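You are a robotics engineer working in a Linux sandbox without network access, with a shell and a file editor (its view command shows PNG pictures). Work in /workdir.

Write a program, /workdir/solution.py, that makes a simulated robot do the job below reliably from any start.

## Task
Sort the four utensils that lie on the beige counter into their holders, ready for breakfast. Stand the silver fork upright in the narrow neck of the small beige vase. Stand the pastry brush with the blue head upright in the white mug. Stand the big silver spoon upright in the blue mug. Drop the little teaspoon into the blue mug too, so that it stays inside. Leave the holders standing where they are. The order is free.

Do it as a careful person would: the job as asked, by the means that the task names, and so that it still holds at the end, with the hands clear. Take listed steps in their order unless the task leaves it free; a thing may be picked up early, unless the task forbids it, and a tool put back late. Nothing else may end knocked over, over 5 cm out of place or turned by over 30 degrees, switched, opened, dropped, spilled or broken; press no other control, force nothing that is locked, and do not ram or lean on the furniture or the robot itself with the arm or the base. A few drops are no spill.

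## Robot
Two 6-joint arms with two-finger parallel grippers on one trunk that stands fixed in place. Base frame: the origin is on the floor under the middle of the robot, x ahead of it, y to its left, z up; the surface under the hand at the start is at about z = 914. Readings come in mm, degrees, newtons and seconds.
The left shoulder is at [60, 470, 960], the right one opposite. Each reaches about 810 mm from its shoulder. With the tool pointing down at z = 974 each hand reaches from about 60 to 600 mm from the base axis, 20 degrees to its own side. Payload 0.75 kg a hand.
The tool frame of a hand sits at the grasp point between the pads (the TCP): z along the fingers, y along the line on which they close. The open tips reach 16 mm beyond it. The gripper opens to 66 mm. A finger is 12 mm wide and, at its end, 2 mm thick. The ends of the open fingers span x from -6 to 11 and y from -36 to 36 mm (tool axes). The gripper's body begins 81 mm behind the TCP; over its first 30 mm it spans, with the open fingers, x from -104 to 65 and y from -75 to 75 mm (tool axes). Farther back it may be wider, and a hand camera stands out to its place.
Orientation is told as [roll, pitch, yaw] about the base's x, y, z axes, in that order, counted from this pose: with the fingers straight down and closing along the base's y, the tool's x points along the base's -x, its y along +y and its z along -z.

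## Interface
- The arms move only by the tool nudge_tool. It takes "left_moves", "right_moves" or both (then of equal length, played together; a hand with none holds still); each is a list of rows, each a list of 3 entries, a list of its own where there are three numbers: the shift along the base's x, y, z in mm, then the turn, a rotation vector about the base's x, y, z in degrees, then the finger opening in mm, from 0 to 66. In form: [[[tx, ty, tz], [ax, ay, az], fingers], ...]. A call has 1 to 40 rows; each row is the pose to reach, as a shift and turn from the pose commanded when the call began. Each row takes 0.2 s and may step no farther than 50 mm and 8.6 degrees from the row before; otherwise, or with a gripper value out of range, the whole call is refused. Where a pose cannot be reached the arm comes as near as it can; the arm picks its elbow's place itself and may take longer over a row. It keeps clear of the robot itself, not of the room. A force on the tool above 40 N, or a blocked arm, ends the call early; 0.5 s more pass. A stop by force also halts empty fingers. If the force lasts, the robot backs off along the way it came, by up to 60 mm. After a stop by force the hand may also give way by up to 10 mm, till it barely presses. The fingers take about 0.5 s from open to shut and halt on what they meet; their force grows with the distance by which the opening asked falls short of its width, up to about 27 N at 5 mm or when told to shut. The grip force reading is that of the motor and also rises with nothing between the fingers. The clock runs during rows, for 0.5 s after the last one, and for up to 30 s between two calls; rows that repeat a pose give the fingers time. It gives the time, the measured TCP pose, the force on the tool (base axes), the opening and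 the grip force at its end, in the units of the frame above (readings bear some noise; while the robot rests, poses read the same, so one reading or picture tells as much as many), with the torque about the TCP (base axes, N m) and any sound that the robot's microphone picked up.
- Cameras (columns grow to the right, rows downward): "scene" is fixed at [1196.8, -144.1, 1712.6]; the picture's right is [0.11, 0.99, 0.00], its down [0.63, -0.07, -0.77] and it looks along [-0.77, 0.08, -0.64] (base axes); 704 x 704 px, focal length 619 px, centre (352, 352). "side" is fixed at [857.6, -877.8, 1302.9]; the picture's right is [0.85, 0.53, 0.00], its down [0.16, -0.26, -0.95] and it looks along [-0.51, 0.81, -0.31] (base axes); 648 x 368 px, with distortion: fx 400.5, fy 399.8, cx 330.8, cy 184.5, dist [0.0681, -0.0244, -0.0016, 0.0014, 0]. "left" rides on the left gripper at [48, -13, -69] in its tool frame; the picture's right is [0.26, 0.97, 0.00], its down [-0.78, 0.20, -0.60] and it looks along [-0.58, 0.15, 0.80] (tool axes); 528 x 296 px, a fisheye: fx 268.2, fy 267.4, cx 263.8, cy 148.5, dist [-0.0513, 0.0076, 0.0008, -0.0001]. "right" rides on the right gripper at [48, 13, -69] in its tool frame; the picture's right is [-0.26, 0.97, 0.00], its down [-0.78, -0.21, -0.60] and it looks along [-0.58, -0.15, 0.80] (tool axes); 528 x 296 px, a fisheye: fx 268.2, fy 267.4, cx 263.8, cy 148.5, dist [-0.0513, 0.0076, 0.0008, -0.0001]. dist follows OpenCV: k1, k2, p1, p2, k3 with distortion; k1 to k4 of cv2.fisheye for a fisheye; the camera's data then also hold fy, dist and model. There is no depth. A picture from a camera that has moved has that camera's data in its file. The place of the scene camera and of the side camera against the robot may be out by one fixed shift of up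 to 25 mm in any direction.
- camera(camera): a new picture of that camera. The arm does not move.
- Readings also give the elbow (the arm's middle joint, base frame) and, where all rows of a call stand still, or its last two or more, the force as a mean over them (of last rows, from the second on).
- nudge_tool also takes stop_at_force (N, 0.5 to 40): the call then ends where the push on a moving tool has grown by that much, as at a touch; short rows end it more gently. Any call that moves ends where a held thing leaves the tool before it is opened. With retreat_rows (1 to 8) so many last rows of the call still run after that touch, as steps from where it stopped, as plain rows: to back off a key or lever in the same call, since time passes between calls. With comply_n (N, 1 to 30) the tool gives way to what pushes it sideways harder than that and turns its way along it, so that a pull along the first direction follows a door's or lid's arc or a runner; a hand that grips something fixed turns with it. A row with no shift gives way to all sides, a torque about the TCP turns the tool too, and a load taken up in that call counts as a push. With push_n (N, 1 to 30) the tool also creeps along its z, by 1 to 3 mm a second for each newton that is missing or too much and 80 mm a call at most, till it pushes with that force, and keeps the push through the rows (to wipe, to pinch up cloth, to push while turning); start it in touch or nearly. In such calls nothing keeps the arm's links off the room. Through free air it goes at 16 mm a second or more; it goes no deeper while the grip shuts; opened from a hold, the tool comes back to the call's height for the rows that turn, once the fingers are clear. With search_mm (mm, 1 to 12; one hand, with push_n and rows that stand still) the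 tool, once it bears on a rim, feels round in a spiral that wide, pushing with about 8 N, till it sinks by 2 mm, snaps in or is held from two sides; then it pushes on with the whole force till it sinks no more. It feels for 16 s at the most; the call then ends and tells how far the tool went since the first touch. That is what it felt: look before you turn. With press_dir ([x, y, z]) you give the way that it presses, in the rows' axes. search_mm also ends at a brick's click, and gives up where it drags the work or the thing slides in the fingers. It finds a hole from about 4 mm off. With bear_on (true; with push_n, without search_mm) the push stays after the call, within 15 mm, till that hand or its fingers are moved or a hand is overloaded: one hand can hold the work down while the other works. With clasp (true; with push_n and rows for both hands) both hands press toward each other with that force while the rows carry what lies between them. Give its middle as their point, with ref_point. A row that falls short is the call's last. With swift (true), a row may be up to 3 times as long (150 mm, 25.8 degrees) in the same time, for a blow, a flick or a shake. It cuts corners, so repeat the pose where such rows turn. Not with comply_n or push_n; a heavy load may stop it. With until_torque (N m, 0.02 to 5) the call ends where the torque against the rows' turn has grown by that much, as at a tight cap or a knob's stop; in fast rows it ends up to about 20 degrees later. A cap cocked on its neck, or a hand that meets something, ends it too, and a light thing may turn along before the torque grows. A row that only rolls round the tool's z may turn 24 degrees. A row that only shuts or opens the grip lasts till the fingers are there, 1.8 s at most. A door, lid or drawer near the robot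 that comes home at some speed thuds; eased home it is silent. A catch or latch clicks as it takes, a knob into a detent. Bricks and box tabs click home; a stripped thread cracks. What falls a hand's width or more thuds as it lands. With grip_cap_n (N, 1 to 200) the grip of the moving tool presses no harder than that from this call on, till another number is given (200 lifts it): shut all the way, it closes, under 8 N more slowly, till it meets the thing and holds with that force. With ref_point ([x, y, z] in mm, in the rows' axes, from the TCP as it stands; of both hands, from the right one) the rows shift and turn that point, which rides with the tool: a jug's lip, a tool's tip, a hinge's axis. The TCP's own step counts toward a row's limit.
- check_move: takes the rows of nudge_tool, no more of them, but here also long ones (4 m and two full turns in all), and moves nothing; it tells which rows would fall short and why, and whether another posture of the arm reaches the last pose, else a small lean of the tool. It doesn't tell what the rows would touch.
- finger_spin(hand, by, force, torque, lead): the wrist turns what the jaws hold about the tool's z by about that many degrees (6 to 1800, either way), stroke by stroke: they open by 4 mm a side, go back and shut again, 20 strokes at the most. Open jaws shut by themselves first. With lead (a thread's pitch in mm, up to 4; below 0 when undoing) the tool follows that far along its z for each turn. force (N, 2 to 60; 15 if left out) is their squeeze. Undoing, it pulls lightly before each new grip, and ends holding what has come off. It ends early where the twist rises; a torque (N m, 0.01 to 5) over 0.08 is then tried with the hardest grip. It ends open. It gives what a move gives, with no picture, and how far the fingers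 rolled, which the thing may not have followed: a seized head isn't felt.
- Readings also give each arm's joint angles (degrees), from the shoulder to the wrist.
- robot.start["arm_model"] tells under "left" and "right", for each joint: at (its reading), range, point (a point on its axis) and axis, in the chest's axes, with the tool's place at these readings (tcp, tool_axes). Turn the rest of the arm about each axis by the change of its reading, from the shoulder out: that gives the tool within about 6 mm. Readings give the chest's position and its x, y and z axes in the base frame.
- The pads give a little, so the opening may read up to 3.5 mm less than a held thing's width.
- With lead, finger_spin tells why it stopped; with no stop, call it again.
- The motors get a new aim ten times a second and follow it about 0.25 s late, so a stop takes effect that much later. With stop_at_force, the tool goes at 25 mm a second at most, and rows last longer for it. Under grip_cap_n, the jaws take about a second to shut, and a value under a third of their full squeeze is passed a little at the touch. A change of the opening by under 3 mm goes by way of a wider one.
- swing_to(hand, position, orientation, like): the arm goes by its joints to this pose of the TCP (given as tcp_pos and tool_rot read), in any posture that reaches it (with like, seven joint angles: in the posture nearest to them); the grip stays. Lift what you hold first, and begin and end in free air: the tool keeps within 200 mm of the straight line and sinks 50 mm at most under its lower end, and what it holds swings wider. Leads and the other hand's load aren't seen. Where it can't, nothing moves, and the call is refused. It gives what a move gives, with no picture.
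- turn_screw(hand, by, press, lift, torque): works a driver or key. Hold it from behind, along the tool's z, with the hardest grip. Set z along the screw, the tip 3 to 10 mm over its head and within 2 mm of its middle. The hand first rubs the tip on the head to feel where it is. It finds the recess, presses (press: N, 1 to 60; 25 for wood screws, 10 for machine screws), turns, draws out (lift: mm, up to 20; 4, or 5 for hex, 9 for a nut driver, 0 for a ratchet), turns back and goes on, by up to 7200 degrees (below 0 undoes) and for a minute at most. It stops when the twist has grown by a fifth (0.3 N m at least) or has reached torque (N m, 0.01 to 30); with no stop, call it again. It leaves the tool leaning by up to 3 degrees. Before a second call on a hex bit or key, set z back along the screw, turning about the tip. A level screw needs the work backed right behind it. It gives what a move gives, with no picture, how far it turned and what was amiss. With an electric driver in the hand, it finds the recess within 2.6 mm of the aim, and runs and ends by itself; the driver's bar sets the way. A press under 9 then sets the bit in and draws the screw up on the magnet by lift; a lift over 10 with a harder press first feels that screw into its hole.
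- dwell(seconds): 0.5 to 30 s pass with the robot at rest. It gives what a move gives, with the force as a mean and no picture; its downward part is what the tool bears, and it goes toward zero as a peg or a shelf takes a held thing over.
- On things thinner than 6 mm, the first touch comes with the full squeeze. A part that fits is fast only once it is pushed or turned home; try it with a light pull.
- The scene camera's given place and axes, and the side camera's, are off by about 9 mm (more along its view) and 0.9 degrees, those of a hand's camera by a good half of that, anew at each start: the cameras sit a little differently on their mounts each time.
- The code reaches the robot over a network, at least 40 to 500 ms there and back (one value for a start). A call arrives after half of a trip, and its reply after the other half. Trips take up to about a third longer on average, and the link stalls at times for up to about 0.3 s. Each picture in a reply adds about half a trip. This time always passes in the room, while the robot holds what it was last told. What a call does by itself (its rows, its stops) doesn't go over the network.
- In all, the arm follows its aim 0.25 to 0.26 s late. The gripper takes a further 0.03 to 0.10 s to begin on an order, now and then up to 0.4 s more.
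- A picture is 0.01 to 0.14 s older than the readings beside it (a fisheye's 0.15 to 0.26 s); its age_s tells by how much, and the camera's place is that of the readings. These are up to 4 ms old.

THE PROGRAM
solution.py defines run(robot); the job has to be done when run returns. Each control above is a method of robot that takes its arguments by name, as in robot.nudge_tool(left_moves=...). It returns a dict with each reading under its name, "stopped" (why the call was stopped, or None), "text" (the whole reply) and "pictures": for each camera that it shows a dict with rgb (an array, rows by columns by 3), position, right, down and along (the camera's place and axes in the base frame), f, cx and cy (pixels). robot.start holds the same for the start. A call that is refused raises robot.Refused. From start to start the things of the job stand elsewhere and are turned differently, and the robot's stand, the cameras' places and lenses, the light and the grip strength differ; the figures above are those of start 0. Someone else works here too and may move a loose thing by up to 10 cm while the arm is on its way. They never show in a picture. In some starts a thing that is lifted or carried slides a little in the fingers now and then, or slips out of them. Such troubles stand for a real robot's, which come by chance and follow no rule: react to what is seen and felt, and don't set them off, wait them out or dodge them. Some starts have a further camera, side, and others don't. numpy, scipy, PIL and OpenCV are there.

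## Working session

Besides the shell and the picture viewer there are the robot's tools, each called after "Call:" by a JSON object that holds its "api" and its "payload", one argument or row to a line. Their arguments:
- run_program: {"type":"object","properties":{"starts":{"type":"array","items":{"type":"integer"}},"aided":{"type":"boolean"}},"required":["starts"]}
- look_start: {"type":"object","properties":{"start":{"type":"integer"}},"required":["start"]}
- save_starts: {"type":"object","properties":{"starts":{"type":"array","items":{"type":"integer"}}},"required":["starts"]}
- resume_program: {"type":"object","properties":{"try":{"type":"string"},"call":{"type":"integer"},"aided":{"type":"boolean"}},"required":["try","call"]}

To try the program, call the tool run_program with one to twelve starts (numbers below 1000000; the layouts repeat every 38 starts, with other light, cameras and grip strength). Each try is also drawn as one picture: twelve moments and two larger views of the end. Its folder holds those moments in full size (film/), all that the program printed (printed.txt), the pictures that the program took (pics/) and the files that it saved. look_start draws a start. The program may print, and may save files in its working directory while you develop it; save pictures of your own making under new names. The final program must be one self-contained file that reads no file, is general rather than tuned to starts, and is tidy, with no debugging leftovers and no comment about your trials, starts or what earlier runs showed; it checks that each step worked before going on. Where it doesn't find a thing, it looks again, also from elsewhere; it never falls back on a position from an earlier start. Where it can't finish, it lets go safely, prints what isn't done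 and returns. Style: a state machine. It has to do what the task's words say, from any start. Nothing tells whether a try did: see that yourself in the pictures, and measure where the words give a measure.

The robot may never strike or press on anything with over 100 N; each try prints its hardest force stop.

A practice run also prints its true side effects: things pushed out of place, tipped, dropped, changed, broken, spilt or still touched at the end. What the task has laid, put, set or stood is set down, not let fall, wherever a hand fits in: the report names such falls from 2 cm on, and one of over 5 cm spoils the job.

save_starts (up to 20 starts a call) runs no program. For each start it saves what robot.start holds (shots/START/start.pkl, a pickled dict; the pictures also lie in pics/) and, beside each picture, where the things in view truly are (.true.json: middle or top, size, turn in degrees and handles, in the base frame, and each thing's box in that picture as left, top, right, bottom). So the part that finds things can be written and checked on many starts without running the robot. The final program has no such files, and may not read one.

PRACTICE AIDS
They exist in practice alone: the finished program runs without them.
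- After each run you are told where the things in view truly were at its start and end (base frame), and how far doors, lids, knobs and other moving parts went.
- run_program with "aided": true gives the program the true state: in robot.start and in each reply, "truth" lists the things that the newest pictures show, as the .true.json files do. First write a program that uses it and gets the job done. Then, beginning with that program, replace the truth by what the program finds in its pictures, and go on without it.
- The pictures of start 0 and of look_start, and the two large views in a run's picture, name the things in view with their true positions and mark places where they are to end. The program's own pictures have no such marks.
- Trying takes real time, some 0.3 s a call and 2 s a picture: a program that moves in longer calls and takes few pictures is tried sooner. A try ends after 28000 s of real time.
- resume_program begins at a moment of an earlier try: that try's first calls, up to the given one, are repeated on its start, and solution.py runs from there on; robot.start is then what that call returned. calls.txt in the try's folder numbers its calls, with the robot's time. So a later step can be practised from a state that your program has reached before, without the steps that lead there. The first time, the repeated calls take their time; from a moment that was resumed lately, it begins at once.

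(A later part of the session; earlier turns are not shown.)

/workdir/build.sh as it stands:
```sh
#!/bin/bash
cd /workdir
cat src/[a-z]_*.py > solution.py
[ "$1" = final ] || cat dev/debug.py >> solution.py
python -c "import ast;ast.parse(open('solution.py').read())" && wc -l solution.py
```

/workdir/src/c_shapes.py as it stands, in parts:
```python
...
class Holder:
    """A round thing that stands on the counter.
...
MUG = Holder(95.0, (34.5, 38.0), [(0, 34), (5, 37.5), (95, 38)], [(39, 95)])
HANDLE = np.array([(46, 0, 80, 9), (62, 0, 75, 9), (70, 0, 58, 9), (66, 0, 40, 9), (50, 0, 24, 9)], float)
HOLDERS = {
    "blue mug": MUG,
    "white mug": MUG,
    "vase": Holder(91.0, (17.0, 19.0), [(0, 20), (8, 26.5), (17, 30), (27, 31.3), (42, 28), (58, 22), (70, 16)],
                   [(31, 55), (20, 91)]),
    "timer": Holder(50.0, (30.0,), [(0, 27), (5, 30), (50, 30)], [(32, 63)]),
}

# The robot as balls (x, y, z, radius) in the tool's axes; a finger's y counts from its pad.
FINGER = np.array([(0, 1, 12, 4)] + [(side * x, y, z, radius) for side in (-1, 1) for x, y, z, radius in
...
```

```bash
cd /workdir && cat src/d_sight.py
```

```text
# --------------------------------------------------------------------- sight

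LIGHT_AND_TINT = np.float32([[0.33, -1.0], [0.34, 0.0], [0.33, 1.0]])
CHANCE = 0.15
STEPS = np.array(list(itertools.product(np.linspace(-1, 1, 5), repeat=3)))


def edge_field(rgb, sigma, mask=None):
    """Doubled direction of the picture's edges; about 1 long on a clear edge of any contrast."""
    layers = blur(np.log(rgb.astype(np.float32) + 25) @ LIGHT_AND_TINT, sigma)
    slope = cv2.Scharr(layers, -1, 1, 0) + 1j * cv2.Scharr(layers, -1, 0, 1)
    doubled, power = (slope ** 2).sum(2), (abs(slope) ** 2).sum(2)
    grain = np.median(power if mask is None else power[mask])
    doubled = doubled / (blur(power, 2.5 * sigma) + 6 * grain + 1e-6)
    return np.dstack([doubled.real, doubled.imag]).astype(np.float32)


def own_fingers(view):
    light = view.rgb.max(2)
    dark = (light < 0.45 * np.percentile(light, 90)) & (view.rgb[..., 2] < 1.35 * view.rgb[..., 0] + 8.0)
    dark = grow(~grow(~dark, 4), 4)
    _, parts = cv2.connectedComponents(dark.astype(np.uint8))
    return grow(np.isin(parts, parts[-1]) & dark, 4)


def cover(view, solids):
    """How far each pixel sees before the robot or one of the convex solids is in the way."""
    if "cover" not in view.cache:
        depth = np.full(view.rgb.shape[:2], 1e4, np.float32)
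        far = norm(view.robot[:, :3] - view.pose.p)
        for k in np.argsort(-far):
            if (view.robot[k, :3] - view.pose.p) @ view.pose.R[:, 2] > 0.3 * far[k]:
                radius = (view.robot[k, 3] + 3) / far[k] * view.focal[0] + 2
                cv2.circle(depth, view.project(view.robot[k, :3]).astype(int).tolist(), int(radius),
                           float(far[k] - view.robot[k, 3] / 2), -1)
        if view.name in HANDS:
            depth[own_fingers(view)] = 0
        depth[:3] = depth[-3:] = depth[:, :3] = depth[:, -3:] = 0
        view.cache["cover"] = depth
    depth = view.cache["cover"].copy()
    for solid in solids:
        if ((solid - view.pose.p) @ view.pose.R[:, 2]).min() > 0:
            patch = np.zeros(depth.shape, np.uint8)
            cv2.fillConvexPoly(patch, cv2.convexHull(view.project(solid).round().astype(np.int32)), 1)
            patch = grow(patch, 2)
            depth[patch] = np.minimum(depth[patch], norm(solid.mean(0) - view.pose.p))
    return depth


def is_blue(rgb):
    return rgb[..., 2] > 1.15 * rgb[..., 0] + 4.0


def is_red(rgb):
    return (rgb[..., 0] > 1.7 * rgb[..., 1]) & (rgb[..., 2] > 0.6 * rgb[..., 1])


@dataclass
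class Sighting:
    pose: Pose
    quality: float
    seen: float


class Evidence:
    """What some views tell about a thing that is near the given pose."""

    def __init__(self, views, outline, pose, solids=()):
        self.parts = []
        for view in views:
            ends, depth = outline(view, pose), cover(view, solids)
            middles = pose.apply(ends.mean(0))
            far = norm(middles - view.pose.p)
            if (sample(depth, view.project(middles), cv2.INTER_NEAREST) > far).mean() > 0.1:
                self.parts.append((view, ends, depth, far))

    def measure(self, poses, slack):
        """For each pose: how well edges run along its outline, and how much of that is in sight."""
        agreement = seen = np.zeros(len(poses.p))
        for view, ends, depth, far in self.parts:
            pixel = far.mean() / view.focal[0]
            sigma = max(0.7, round(slack / pixel * 2) / 2)
            if sigma not in view.cache:
                view.cache[sigma] = edge_field(view.rgb, sigma)
            first, last = view.project(poses.apply(ends[0])), view.project(poses.apply(ends[1]))
            u, v = np.moveaxis(unit(last - first), -1, 0)
            edges = sample(view.cache[sigma], (first + last) / 2)
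            along = np.tanh(edges[..., 0] * (v * v - u * u) - edges[..., 1] * 2 * u * v)
            shown = (sample(depth, (first + last) / 2, cv2.INTER_NEAREST) > far) * 1.5 / (0.3 + pixel)
            agreement, seen = agreement + (along * shown).mean(1), seen + shown.mean(1)
        return agreement, seen

    def best(self, pose_of, trials, slack, count=1):
        agreement, seen = self.measure(pose_of(trials), slack)
        return trials[np.argsort(CHANCE * seen - agreement)[:count]]

    def climb(self, pose_of, start, spans):
        """Refines up to three parameters and tells what is then seen."""
        steps = np.unique(STEPS[:, :len(spans)], axis=0) * spans
        for scale, slack in ((1.0, 2.5), (0.5, 1.5), (0.25, 1.0), (0.1, 1.0)):
            start = self.best(pose_of, start + scale * steps, slack)[0]
        agreement, seen = self.measure(pose_of(start[None]), 1.0)
        return Sighting(pose_of(start), agreement[0] / (seen[0] + 0.1), seen[0])

    def search(self, pose_of, trials, spans):
        """Refines the most promising of many trials."""
        found = [self.climb(pose_of, start, spans) for start in self.best(pose_of, trials, 2.5, 4)]
        return max(found, key=lambda sighting: (sighting.quality - CHANCE) * sighting.seen)

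    def share(self, test, points):
        """The part of these points' sightings whose colour passes the test."""
        passed = seen = 0.0
        for view, _, depth, _ in self.parts:
            pixels = view.project(points(view))
            shown = sample(depth, pixels, cv2.INTER_NEAREST) > norm(points(view) - view.pose.p)
            passed, seen = passed + (shown & test(sample(view.rgb, pixels))).sum(), seen + shown.sum()
        return passed / (seen + 1e-3)


def from_above(views, chart, height, solids, feature):
    """A feature of all views, laid together on a level plane; steep and near views count most."""
    points = chart.points(COUNTER + height)
    total, weights = np.zeros((2,) + chart.shape + (1,), np.float32)
    for view in views:
        pixels, far = view.project(points), norm(points - view.pose.p)
        shown = sample(cover(view, solids), pixels, cv2.INTER_NEAREST) > far
        if shown.sum() > 200:
            steep = (view.pose.p[2] - points[..., 2]) / far
            weight = (shown * steep ** 2 / (0.5 + far / view.focal[0]))[..., None].astype(np.float32)
            total, weights = total + weight * feature(view, pixels, shown), weights + weight
    return total / (weights + 0.03)


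def level_edges(view, pixels, shown):
    return np.tanh(edge_field(sample(view.rgb, pixels), 0.8, shown))


def level_stains(view, pixels, shown):
    """How much darker or greyer than the counter around it each place is."""
    rgb = sample(blur(view.rgb, 0.8), pixels)
    usual = np.median(rgb[shown], axis=0).astype(np.uint8)
    around = cv2.medianBlur(np.where(shown[..., None], rgb, usual), 31)
    light, tint = np.moveaxis(np.log((rgb + 25.0) / (around + 25.0)) @ LIGHT_AND_TINT, -1, 0)
    return np.clip(np.maximum(-2.5 * light, 0) + np.maximum(3 * tint, -tint) - 0.15, 0, 1)[..., None].astype(np.float32)


def rim_kernel(shape, step):
    size = int(max(shape.lips) / step) + 4
    x, y = np.mgrid[-size:size + 1, -size:size + 1] * step + 1e-6
    band = sum(np.exp(-((np.hypot(x, y) - radius) / 2.0) ** 2) for radius in shape.lips) / (x * x + y * y)
    return np.dstack([band * (y * y - x * x), band * 2 * x * y]).astype(np.float32)


def stain_kernel(shape, step, yaw):
    size = int(shape.length / 2 / step) + 7
    x, y = np.mgrid[-size:size + 1, -size:size + 1] * step
    s, aside = x * cosd(yaw) + y * sind(yaw) + shape.length / 2, abs(y * cosd(yaw) - x * sind(yaw))
    outside = np.maximum(aside - shape.half_width(s), abs(s - shape.length / 2) - shape.length / 2)
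    weight = 1 / (5 + shape.half_width(s))
    inner, margin = np.clip(1 - outside / 3, 0, 1) * weight, ((outside > 6) & (outside < 18)) * weight
    return (inner / inner.sum() - margin / margin.sum())[..., None].astype(np.float32)


def likely_places(image, chart, kernels, count):
    """The (x, y, yaw) at which the kernels, given by their yaw, answer best."""
    yaws, places = np.array(list(kernels)), []
    scores = np.array([sum(cv2.filter2D(image[..., k], -1, kernel[..., k], borderType=cv2.BORDER_CONSTANT)
                           for k in range(kernel.shape[2])) for kernel in kernels.values()])
    for _ in range(count):
        k, i, j = np.unravel_index(scores.argmax(), scores.shape)
        places.append(np.array([*chart.xy[i, j], yaws[k]]))
        offset = chart.points(0.0) - [*chart.xy[i, j], 0.0]
        apart = (norm(offset) > 25) & ((norm(offset) > 100) | (norm(np.cross(offset, heading(yaws[k]))) > 15) | (len(yaws) == 1))
        scores[abs(wrap(yaws - yaws[k])) < 45] *= apart
    return places


def counter_edge(scene):
    """The x at which the counter begins."""
    chart = Chart(3.0, (150.0, -500.0), (700.0, 500.0))
    rgb = sample(scene.rgb, scene.project(chart.points())).astype(np.float32)
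    usual = np.median(rgb[-60:][rgb[-60:].max(2) > 0], axis=0)
    pale = (rgb > 0.62 * usual).all(2).mean(1)
    return chart.xy[3 + np.argmax(pale[6:] - pale[:-6]), 0, 0]


def upright_at(xy):
    return Pose(on_counter(xy), np.broadcast_to(np.eye(3), xy.shape[:-1] + (3, 3)))


def fit_holder(name, views, xy, solids):
    shape = HOLDERS[name]
    evidence = Evidence(views, lambda view, pose: shape.outline(view, pose.p), upright_at(xy), solids)
    found = evidence.climb(upright_at, xy, [6.0, 6.0])
    place = found.pose.p

    def wall(view):
        facing = heading(bearing(view.pose.p - place) + np.linspace(-50, 50, 5))
        return place + np.concatenate([shape.radius * facing + height * UP for height in (25, 45, 65)])

    if name == "timer":
        found.quality *= min(1.0, 2 * evidence.share(is_red, lambda view: place + ring(20, 58, 8)))
    else:
        blue = min(1.0, 3 * evidence.share(is_blue, wall))
        found.quality *= blue if name == "blue mug" else 1 - blue
    return found


def find_holder(name, views, chart, solids):
    shape = HOLDERS[name]
    edges = from_above(views, chart, shape.height, solids, level_edges)
    places = likely_places(edges, chart, {0: rim_kernel(shape, chart.step)}, 4)
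    return max((fit_holder(name, views, place[:2], solids) for place in places), key=lambda found: found.quality)


def find_handle(views, place, solids):
    """The direction in which a mug's handle points."""
    arcs = [HANDLE[:, :3] + [0, aside, 0] + out * unit(HANDLE[:, :3] - [40, 0, 52]) for aside, out in ((-6, 0), (6, 0), (0, -5), (0, 5))]
    ends = np.concatenate([pieces(arc, 8.0) for arc in arcs], 1)
    yaws = np.arange(0.0, 360.0, 4.0)
    whole = np.concatenate([ends @ about(2, yaw).T for yaw in (0, 90, 180, 270)], 1)
    evidence = Evidence(views, lambda view, pose: whole, upright_at(place[:2]), solids)
    evidence.parts = [(view, ends, depth, np.full(ends.shape[1], far.max())) for view, _, depth, far in evidence.parts]
    return evidence.best(lambda yaw: Pose(np.tile(place, (len(yaw), 1)), about(2, yaw)), yaws, 1.5)[0]


def lying_at(shape, face_down):
    """Poses of a utensil on the counter from (x, y, yaw) of its middle."""
    rest = Pose([-shape.length / 2, 0, 0], np.eye(3))
    if face_down:
        slope = ((shape.sections[:, 2] - shape.sections[0, 2])[1:] / shape.sections[1:, 0]).max()
        rest = Pose(rest.p + 2 * shape.sections[0, 2] * UP, about(1, -np.degrees(np.arctan(slope))) @ about(0, 180.0))
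    return lambda place: Pose(on_counter(place[..., :2]), about(2, place[..., 2])) @ rest


def place_of(name, lying):
    return np.r_[lying.point([UTENSILS[name].length / 2, 0, 0])[:2], bearing(lying.R[:, 0])]


def fit_lying(name, views, place, solids, face_down=False):
    shape = UTENSILS[name]
    lying, axes = lying_at(shape, face_down), about(2, place[2])
    evidence = Evidence(views, shape.outline, lying(place), solids)
    found = evidence.climb(lambda change: lying(place + change @ axes.T), np.zeros(3), [12.0, 6.0, 4.0])
    head = found.pose.apply(shape.spine(shape.length * np.linspace(0.77, 0.95, 8)))
    blue = min(1.0, 2 * evidence.share(is_blue, lambda view: head))
    found.quality *= 0.5 + 0.5 * blue if name == "brush" else 1 - 0.3 * blue
    return found


def overlap(name, pose, other, other_pose):
    """Whether two utensils would lie along each other."""
    apart = cdist(pose.apply(UTENSILS[name].balls[:, :3]), other_pose.apply(UTENSILS[other].balls[:, :3]))
    return (apart.min(1) < 14).mean() > 0.35


def find_lying(names, views, chart, solids, known, sides):
    """The utensils' likeliest poses, apart from each other and from those known."""
    stains, options = from_above(views, chart, 8.0, solids, level_stains), []
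    for name in names:
        kernels = {yaw: stain_kernel(UTENSILS[name], chart.step, yaw) for yaw in range(0, 360, 6)}
        found = [max((fit_lying(name, views, place, solids, side) for side in sides), key=lambda one: one.quality)
                 for place in likely_places(stains, chart, kernels, 8)]
        options.append([(name, one) for one in found if not any(overlap(name, one.pose, *other) for other in known.items())]
                       + [(name, Sighting(Pose(len(options) * 1e3 * UP, np.eye(3)), 0.0, 0.0))])
    clashes = {(id(a), id(b)) for first, second in itertools.combinations(options, 2)
               for a, b in itertools.product(first, second) if overlap(a[0], a[1].pose, b[0], b[1].pose)}
    return dict(max(itertools.product(*options), key=lambda chosen: sum(one.quality for _, one in chosen)
                    - sum((id(a), id(b)) in clashes for a, b in itertools.combinations(chosen, 2))))


def fit_held(name, views, tool, held, solids):
    """The utensil's pose in the tool's axes, where it may have slid and swung between the pads."""
    along = unit(held.R[:, 0] * [1, 0, 1])
    across = np.cross(along, [0.0, 1.0, 0.0])

    def in_plane(change):
        swing = Pose(np.zeros_like(change), about(1, change[..., 2]))
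        return tool @ swing @ Pose(held.p + change[..., :1] * along + change[..., 1:2] * across, held.R)

    evidence = Evidence(views, UTENSILS[name].outline, tool @ held, solids)
    trials = choices(np.arange(-36, 37, 6), np.arange(-9, 10, 3), np.arange(-36, 37, 2)).T
    held = tool.inverse() @ evidence.search(in_plane, trials, [6.0, 3.0, 2.0]).pose

    def askew(change):
        skew = Rotation.from_rotvec(change[..., 1:2] * across + change[..., 2:] * held.R[:, 0], degrees=True)
        return tool @ Pose(change[..., :1] * [0.0, 1.0, 0.0], skew.as_matrix()) @ held

    found = evidence.climb(askew, np.zeros(3), [2.0, 2.0, 10.0])
    return replace(found, pose=tool.inverse() @ found.pose)


def fit_standing(name, views, place, solids):
    """The pose of a utensil that stands on its holder's floor and leans on the rim."""
    shape, holder = UTENSILS[name], HOLDERS[UTENSILS[name].holder]
    upright = frame(shape.spine(shape.neck) - shape.spine(0.0), UP).T
    showing = shape.edge[..., 0].min(0) > 85

    def leaning(change):
        azimuth, lean, roll = np.moveaxis(change, -1, 0)
        line = cosd(lean)[..., None] * UP + sind(lean)[..., None] * heading(azimuth)
        touch = place + holder.height * UP + (holder.lips[0] - 3) * heading(azimuth)
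        foot = touch - line * (holder.height - FLOOR) / line[..., 2:]
        return Pose(foot, frame(line, heading(azimuth)) @ about(2, roll) @ upright)

    middle = Pose(place + FLOOR * UP, upright)
    evidence = Evidence(views, lambda view, pose: shape.outline(view, pose)[:, showing], middle, solids)
    trials = choices(np.arange(0, 360, 6), np.arange(3, 42, 2), np.arange(0, 360, 45)).T
    return evidence.search(leaning, trials, [6.0, 2.0, 25.0])
```

```bash
cd /workdir && cat src/e_plan.py; cat tmp/lib.py tmp/mont.py
```

```text
# ------------------------------------------------------------------ planning

LOWEST = np.array([-100.0, -60.0, 26.0, -166.0, 17.0, -166.0])
HIGHEST = np.array([100.0, 66.0, 150.0, 166.0, 118.0, 166.0])
HOME = np.array([0.0, -19.0, 91.0, 0.0, 108.0, 0.0])
WIDE, AJAR = 66.0, 46.0
NEVER = 1e6
CHANCES = np.random.default_rng(0)


@dataclass
class Table:
    """What is known of the things on the counter."""
    edge: float = 0.0
    holders: dict = field(default_factory=dict)
    handles: dict = field(default_factory=dict)
    lying: dict = field(default_factory=dict)
    standing: dict = field(default_factory=dict)

    def solids(self, but=None):
        return [place + np.r_[HOLDERS[name].body, HOLDERS[name].rim[0]]
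                for name, place in self.holders.items() if name != but]

    def obstacles(self, but=None, robot=()):
        posts = [(0.0, 0.0, 40.0, 2000.0)] + [(*place[:2], radius, COUNTER + top) for name, place in self.holders.items()
                                              for radius, top in HOLDERS[name].posts]
        balls = [placed(Pose(self.holders[name], about(2, yaw)), HANDLE) for name, yaw in self.handles.items()]
        balls += [placed(pose, UTENSILS[name].balls) for name, pose in {**self.lying, **self.standing}.items() if name != but]
        return Obstacles(np.array(posts), np.concatenate(balls + list(robot) + [[[0.0, 0.0, 0.0, 0.0]]]))


@dataclass
class Obstacles:
    posts: np.ndarray
    balls: np.ndarray

    def gap(self, balls):
        """The least distance from a set of balls (or a stack of sets) to an obstacle."""
        aside = norm(balls[..., None, :2] - self.posts[:, :2]) - self.posts[:, 2]
        above = balls[..., 2:3] - self.posts[:, 3]
        to_posts = np.hypot(np.maximum(aside, 0), np.maximum(above, 0)) + np.minimum(np.maximum(aside, above), 0)
        to_balls = cdist(balls.reshape(-1, 4)[:, :3], self.balls[:, :3]) - self.balls[:, 3]
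        return (np.minimum(to_posts.min(-1), to_balls.min(-1).reshape(balls.shape[:-1])) - balls[..., 3]).min(-1)


def headroom(balls):
    return (balls[..., 2] - balls[..., 3]).min(-1) - COUNTER


def lack(amount, wanted, least):
    """A cost that is 0 down to the wanted amount, 1 at the least and forbidding below it."""
    return np.where(amount < least, NEVER, np.clip((wanted - amount) / (wanted - least), 0, None) ** 2)


def strain(q):
    """The cost of postures near the joints' limits, the full stretch or the wrist's singularity."""
    return lack(np.minimum(q - LOWEST, HIGHEST - q).min(-1), 16.0, 0.0)


def posture_cost(hand, pose, on_tool, obstacles, wanted=25.0, least=6.0):
    """Joint angles for a stack of tool poses, and what they cost in strain and closeness."""
    q = inverse(hand, pose)
    cost = strain(q)
    usable = cost < NEVER
    if usable.any():
        balls = np.concatenate([placed(pose[usable], on_tool), arm_balls(hand, q[usable])], -2)
        beyond_fingers = balls[:, 2 * len(FINGER):]
        cost[usable] += 3 * lack(obstacles.gap(balls), wanted, least) + lack(headroom(beyond_fingers), 20.0, 5.0)
    return q, cost


def slanted(tilt, roll, facing):
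    """A tool's axes in a utensil's: pointing at its face, tilted toward its foot, rolled about its length."""
    return about(0, roll) @ about(1, tilt) @ about(2, facing) @ TOOL_DOWN


def pick_poses(name, lying, options):
    """Tool poses with the fingertips on the counter astride the utensil."""
    station, tilt, roll, facing = options
    R = about(2, bearing(lying.R[:, 0])) @ slanted(tilt, roll, facing)
    spine = lying.point(np.zeros(3)) + UTENSILS[name].spine(station) @ lying.R.T
    height = 16 * -R[..., 2, 2] + 5 * abs(R[..., 2, 0]) + (AJAR / 2 + 2) * abs(R[..., 2, 1])
    return Pose(spine + R[..., 2] * ((COUNTER + height - spine[..., 2]) / R[..., 2, 2])[..., None], R)


def above(hand, pose, height):
    """The pose raised from the counter and, higher up, drawn a little toward the shoulder."""
    return pose.shifted(height * UP + 0.25 * max(0.0, height - 30) * unit((SHOULDER[hand] - pose.p) * [1, 1, 0]))


def pick_costs(hand, name, lying, options, obstacles):
    poses = pick_poses(name, lying, options)
    cost = np.max([posture_cost(hand, above(hand, poses, height), hand_balls(AJAR), obstacles, 22.0, 4.0)[1]
                   for height in (0.0, 30.0, 80.0)], axis=0)
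    return poses, cost + (options[2] / 12) ** 2 + (options[1] / 50) ** 4


def stand_poses(name, place, held, options):
    """Tool poses that stand the utensil, as it is held, on its holder's floor."""
    azimuth, lean = options
    shape = UTENSILS[name]
    foot, neck = held.point(shape.spine(0.0)), held.point(shape.spine(shape.neck))
    line = cosd(lean)[..., None] * UP + sind(lean)[..., None] * heading(azimuth)
    R = frame(line, heading(azimuth)) @ np.swapaxes(frame(neck - foot, UP), -1, -2)[..., None, :, :]
    aside = np.sign(lean) * np.maximum(HOLDERS[shape.holder].lips[0] - 8.0 - 86 * np.tan(np.radians(abs(lean))), 0.0)
    spot = place + aside[..., None] * heading(azimuth) + (FLOOR + 3) * UP
    tool = spot - (R @ foot[..., None, :, None])[..., 0]
    return Pose(tool + np.maximum(COUNTER + HOLDERS[shape.holder].height + 24 - tool[..., 2:], 0) * UP * (name == "teaspoon"), R)


def hover_rise(name):
    return HOLDERS[UTENSILS[name].holder].height - FLOOR + 22.0


def withdrawn(pose, distance):
    return pose.shifted(-distance * pose.R[..., 2])


def backed_off(pose, distance):
    return pose.shifted(-distance * unit(pose.R[..., 2] * [1, 1, 0.6]))


def stand_options(name, hand, place):
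    leans = (0.0,) if UTENSILS[name].holder == "vase" else (-10.0, 10.0, 16.0)
    return choices(bearing(place - SHOULDER[hand]) + np.arange(-90, 91, 10), leans)


def stand_costs(hand, name, place, held, options, obstacles):
    """What each option costs, for one way of holding the utensil or for a stack of them."""
    poses = stand_poses(name, place, held, options)
    flat = Pose(poses.p.reshape(-1, 3), poses.R.reshape(-1, 3, 3))
    stages = (flat, flat.shifted(hover_rise(name) / 2 * UP), flat.shifted(hover_rise(name) * UP), backed_off(flat, 50.0))
    cost = np.max([posture_cost(hand, stage, hand_balls(AJAR), obstacles, 22.0, 5.0)[1] for stage in stages], axis=0)
    return cost.reshape(poses.p.shape[:-1]) + (options[1] / 20) ** 4


def least_stand_costs(hand, name, table, held):
    place = table.holders[UTENSILS[name].holder]
    return stand_costs(hand, name, place, held, stand_options(name, hand, place), table.obstacles(name)).min(-1)


def neck_grips(name):
    """Ways to take a utensil in the air by its neck, as poses of the utensil in the tool's axes."""
    tilt, roll, facing = choices((0, 10, 20, 30, 40), (0, 180), (0, 180))
    shape = UTENSILS[name]
    return Pose(np.tile(shape.spine(shape.neck), (len(tilt), 1)), slanted(tilt, roll, facing)).inverse()


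@dataclass
class Pick:
    cost: float
    hand: str
    option: np.ndarray


def plan_pick(name, lying, table, detours=True):
    """The best way to pick: so that the hand can stand the utensil, else hand it over, else lay it elsewhere."""
    neck, obstacles = UTENSILS[name].neck, table.obstacles(name)
    routes = [((neck - 9, neck), lambda hand, held: least_stand_costs(hand, name, table, held))]
    if detours:
        routes += [((neck - 62, neck - 52), lambda hand, held: 4 + least_stand_costs(OTHER[hand], name, table, neck_grips(name)).min()),
                   (np.linspace(20, neck, 6), lambda hand, held: 12.0)]
    best = Pick(NEVER, "", np.zeros(4))
    for stations, onward in routes:
        options = choices(stations, np.arange(-40, 46, 10), (-20, -10, 0, 10, 20), (0, 180))
        for hand in HANDS:
            poses, cost = pick_costs(hand, name, lying, options, obstacles)
            cost += (neck - options[0]) / 100
            few = np.argsort(cost)[:min(80, (cost < best.cost).sum())]
            if len(few):
                total = cost[few] + onward(hand, poses[few].inverse() @ lying)
                if total.min() < best.cost:
                    best = Pick(total.min(), hand, options[:, few[total.argmin()]])
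        if best.cost < 4:
            break
    return best


def plan_set_down(hand, name, held, table, count):
    """A tool pose that lays the utensil on a free spot, if possible one from which it can be stood."""
    shape, obstacles = UTENSILS[name], table.obstacles(name)
    places = CHANCES.uniform([table.edge + 110, -550, -180], [720, 550, 180], (1500, 3))
    lying = lying_at(shape, held.R[2, 2] > 0)(places)
    tool = lying @ held.inverse()
    tool = tool.shifted(np.maximum(-headroom(placed(tool, hand_balls(AJAR))), 1.0)[:, None] * UP)
    cost = lack(obstacles.gap(placed(lying, shape.balls)), 70.0, 20.0) + np.max(
        [posture_cost(hand, above(hand, tool, height), hand_balls(AJAR), obstacles)[1] for height in (0.0, 80.0)], axis=0)
    few = [k for k in np.argsort(cost)[:count] if cost[k] < NEVER]
    if not few:
        return None
    return tool[min(few, key=lambda k: cost[k] + min(50.0, plan_pick(name, lying[k], table, False).cost))]


def plan_handover(giver, name, held, table, now):
    """Where the giver presents the utensil, and how the other hand is to hold it."""
    taker, obstacles, count = OTHER[giver], table.obstacles(name), 40000
    grips = neck_grips(name)
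    onward = least_stand_costs(taker, name, table, grips)
    which = CHANCES.integers(len(onward), size=count)
    giving = Pose(CHANCES.uniform([table.edge + 90, -200, 1080], [620, 200, 1250], (count, 3)),
                  Rotation.random(count, random_state=CHANCES).as_matrix())
    taking = giving @ held @ grips[which].inverse()
    cost = onward[which] + strain(inverse(giver, giving)) + strain(inverse(taker, taking))
    cost += (giving.p[:, 2] - 1080) / 300 + lack(giving.p[:, 0] - table.edge, 200.0, 60.0)
    cost += abs(inverse(giver, giving) - now).sum(1) / 600
    few = np.argsort(cost)[:400]
    giving, taking, cost = giving[few], taking[few], cost[few]
    carried = np.concatenate([hand_balls(AJAR), placed(held, UTENSILS[name].balls)])
    for back in (0.0, 70.0):
        cost += posture_cost(giver, withdrawn(giving, back), carried, obstacles, 70.0, 35.0)[1]
        cost += posture_cost(taker, withdrawn(taking, back), hand_balls(AJAR), obstacles, 70.0, 35.0)[1]
    one, other = placed(giving, hand_balls(AJAR))[:, :, None], placed(taking, hand_balls(AJAR))[:, None]
    gaps = norm(one[..., :3] - other[..., :3]) - one[..., 3] - other[..., 3]
    cost += 2 * lack(gaps.min((1, 2)), 35.0, 12.0) + 2 * lack(gaps[:, 2 * len(FINGER):, 2 * len(FINGER):].min((1, 2)), 130.0, 50.0)
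    best = cost.argmin()
    return (giving[best], grips[which[few[best]]]) if cost[best] < NEVER else None


def plan_look(hand, camera_on_tool, targets, obstacles, dislike):
    """Joint angles from which the hand's camera sees the targets; dislike(direction, distance) rates viewpoints."""
    count, middle = 3000, targets.mean(0)
    azimuth, elevation, distance, roll = CHANCES.uniform([-180, 12, 200, -25], [180, 85, 520, 25], (count, 4)).T
    outward = cosd(elevation)[:, None] * heading(azimuth) + sind(elevation)[:, None] * UP
    axes = frame(-outward, heading(azimuth + 90)) @ about(2, roll + 180 * (np.arange(count) % 2))
    camera = Pose(middle + distance[:, None] * outward, axes)
    tool = camera @ camera_on_tool.inverse()
    cost = dislike(outward, distance) + strain(inverse(hand, tool))
    few = np.argsort(cost)[:300]
    q, closeness = posture_cost(hand, tool[few], hand_balls(WIDE), obstacles, 80.0, 40.0)
    cost = cost[few] + closeness + lack(headroom(placed(tool[few], hand_balls(WIDE))), 90.0, 50.0)
    for target in targets:
        line = target + unit(camera.p[few] - target)[:, None] * np.linspace(50, distance[few], 20).T[..., None]
        cost += 1.5 * (obstacles.gap(np.concatenate([line, np.zeros_like(line[..., :1])], -1)) < 3)
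    return q[cost.argmin()] if cost.min() < NEVER else None


def plan_path(hand, start, goal, on_tool, obstacles, edge):
    """Joint angles to pass through on a clear way, preferably with the hand beyond x = edge; None if there is none."""
    ends = np.array([start, goal])
    tools = forward(hand, ends)
    inward = unit((SHOULDER[hand] - tools.p) * [1, 1, 0])
    nodes = [ends] + [inverse(hand, tools.shifted(up * UP + back * inward))
                      for up in (0, 50, 110, 180) for back in (0, 60, 150) if up or back]
    share = CHANCES.uniform(0, 1, (40, 1))
    nodes = np.concatenate(nodes + [start + share * (goal - start) + CHANCES.normal([0, -15, 0, 0, 0, 0], [12, 15, 20, 20, 20, 20], (40, 6))])
    nodes = nodes[(strain(nodes) < NEVER) | (np.arange(len(nodes)) < 2)]

    def gaps(q):
        balls = robot_balls(hand, q, on_tool)
        return np.minimum(obstacles.gap(balls), headroom(balls))

    def trouble(a, b):
        q = np.linspace(a, b, 8 + int(abs(b - a) @ [0.5, 0.5, 0.4, 0.15, 0.2, 0.1]))
        places, gap = forward(hand, q).p, gaps(q)
        allowed = (at_ends - 2 + 0.3 * cdist(places, tools.p)).min(1)
        if (gap < np.minimum(allowed - 12, 10)).any():
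            return NEVER
        return 25 * np.maximum(np.minimum(allowed, 45) - gap, 0).max() + 2 * np.maximum(edge - places[:, 0], 0).max()

    at_ends, tried = gaps(ends), set()
    lengths = 25 + norm((nodes[:, None] - nodes) * [3, 3, 2, 1, 1, 0.7])
    while True:
        total, before = dijkstra(lengths, indices=0, return_predecessors=True)
        if total[1] >= NEVER:
            return None
        way = [1]
        while way[0]:
            way.insert(0, before[way[0]])
        untried = [leg for leg in zip(way, way[1:]) if leg not in tried]
        if not untried:
            return nodes[way[1:]]
        for a, b in untried:
            lengths[a, b] = lengths[b, a] = lengths[a, b] + trouble(nodes[a], nodes[b])
            tried |= {(a, b), (b, a)}
import glob, pickle, sys, json, time, os
sys.path.insert(0,'/workdir/tmp')
for _f in sorted(glob.glob('/workdir/src/[a-z]_*.py')): exec(compile(open(_f).read(),_f,'exec'))
from mont import mont
np.set_printoptions(suppress=True,linewidth=200,precision=2)
def things(T):
    o={}; mugs=sorted([t for t in T if t['name']=='mug'],key=lambda t:t['centre'][1])
    for t in T:
        if 'size' not in t: continue
        d=heading(t['yaw']); c=np.array(t['centre']); n=t['name']
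        if n=='mug': n='white mug' if t is mugs[0] else 'blue mug'; c=c-18.3*d
        o[{'small vase':'vase','pastry brush':'brush'}.get(n,n)]=dict(c=c,d=d,yaw=t['yaw'],size=t['size'],raw=t)
    return o
def make_views(L,cal):
    views=[]; last=L[0][2]
    for n,k,r in L:
        if 'right_tcp_pos' in r: last=r
        for name,p in r.get('pictures',{}).items():
            if name=='side': continue
            v=View(name,p); v.q={h:inverse(h,read_pose(last,h)) for h in HANDS}; v.truth=r.get('truth'); v.grip={h:last[h+'_grip_width'] for h in HANDS}
            if name in HANDS: v.joints=v.q[name]=inverse(name,v.stated@cal.mount[name].inverse())
            views.append(v)
    return views
def settle(cal,views):
    for v in views:
        v.pose=cal.camera_pose(v); v.cache={}
        v.robot=np.concatenate([robot_balls(h,v.q[h]+cal.offsets(h),hand_balls(v.grip[h])) for h in HANDS if h!=v.name])
def cached(run):
    if isinstance(run,int):
        start=pickle.load(open(f'/workdir/shots/{run}/start.pkl','rb')); L=[('start',{},start)]
        start['truth']=json.load(open(f'/workdir/shots/{run}/pics/000_scene.true.json'))['things']
    else: L=pickle.load(open(f'/workdir/runs/{run}/log.pkl','rb')); start=L[0][2]
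    cal=Calibration(start); views=make_views(L,cal); f=f'/workdir/tmp/cal_{run}.pkl'
    cal.scene=[v for v in views if v.name=='scene'][0]
    if not os.path.exists(f):
        cal.set_reference(cal.scene)
        for v in views:
            if v.name in HANDS: cal.learn(v)
        pickle.dump((cal.errors,None),open(f,'wb'))
    cal.errors=pickle.load(open(f,'rb'))[0]; settle(cal,views)
    return cal,views,start
def bgr(v): return np.ascontiguousarray(v.rgb[...,::-1])
def draw(im,v,pts,col=(0,255,0),S=1):
    for u in v.project(pts.reshape(-1,3)): 
        if abs(u).max()<3000: cv2.circle(im,(int((u[0]+.5)*S),int((u[1]+.5)*S)),1,col,-1)
def true_table(T):
    O=things(T); t=Table()
    for n,o in O.items():
        if n in HOLDERS:
            t.holders[n]=on_counter(o['c'][:2])
            if 'mug' in n: t.handles[n]=o['yaw']
        else: t.lying[n]=lying_at(UTENSILS[n],False)(np.r_[o['c'][:2],o['yaw']])
    return t
def shot_truth(i): return json.load(open(f'/workdir/shots/{i}/pics/000_scene.true.json'))['things']
import sys, cv2, numpy as np
def mont(files, out, cols, scale=1.0, crop=None, labels=None):
    ims=[]
    for i,f in enumerate(files):
        im=cv2.imread(f) if isinstance(f,str) else f.copy()
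        if crop: im=im[crop[1]:crop[3],crop[0]:crop[2]]
        im=cv2.resize(im,None,fx=scale,fy=scale,interpolation=cv2.INTER_AREA if scale<1 else cv2.INTER_CUBIC)
        if labels: cv2.putText(im,str(labels[i]),(5,18),0,0.6,(0,255,0),2)
        ims.append(im)
    h=max(i.shape[0] for i in ims); w=max(i.shape[1] for i in ims)
    rows=(len(ims)+cols-1)//cols
    M=np.zeros((rows*h,cols*w,3),np.uint8)
    for k,im in enumerate(ims):
        M[k//cols*h:k//cols*h+im.shape[0],k%cols*w:k%cols*w+im.shape[1]]=im
    cv2.imwrite(out,M)
```

```bash
cd /workdir && sed -i 's/^HOLDERS = {$/HOLDERS = {/' src/c_shapes.py && python - <<'E'
import re
s=open('src/c_shapes.py').read()
old=s[s.index('HOLDERS = {'):s.index('# The robot as balls')]
new='''HOLDERS = {
    "timer": Holder(50.0, (30.0,), [(0, 27), (5, 30), (50, 30)], [(32, 63)]),
    "blue mug": MUG,
    "white mug": MUG,
    "vase": Holder(91.0, (17.0, 19.0), [(0, 20), (8, 26.5), (17, 30), (27, 31.3), (42, 28), (58, 22), (70, 16)],
                   [(31, 55), (20, 91)]),
}

'''
open('src/c_shapes.py','w').write(s.replace(old,new))
E
./build.sh
```

```text
1682 solution.py
```

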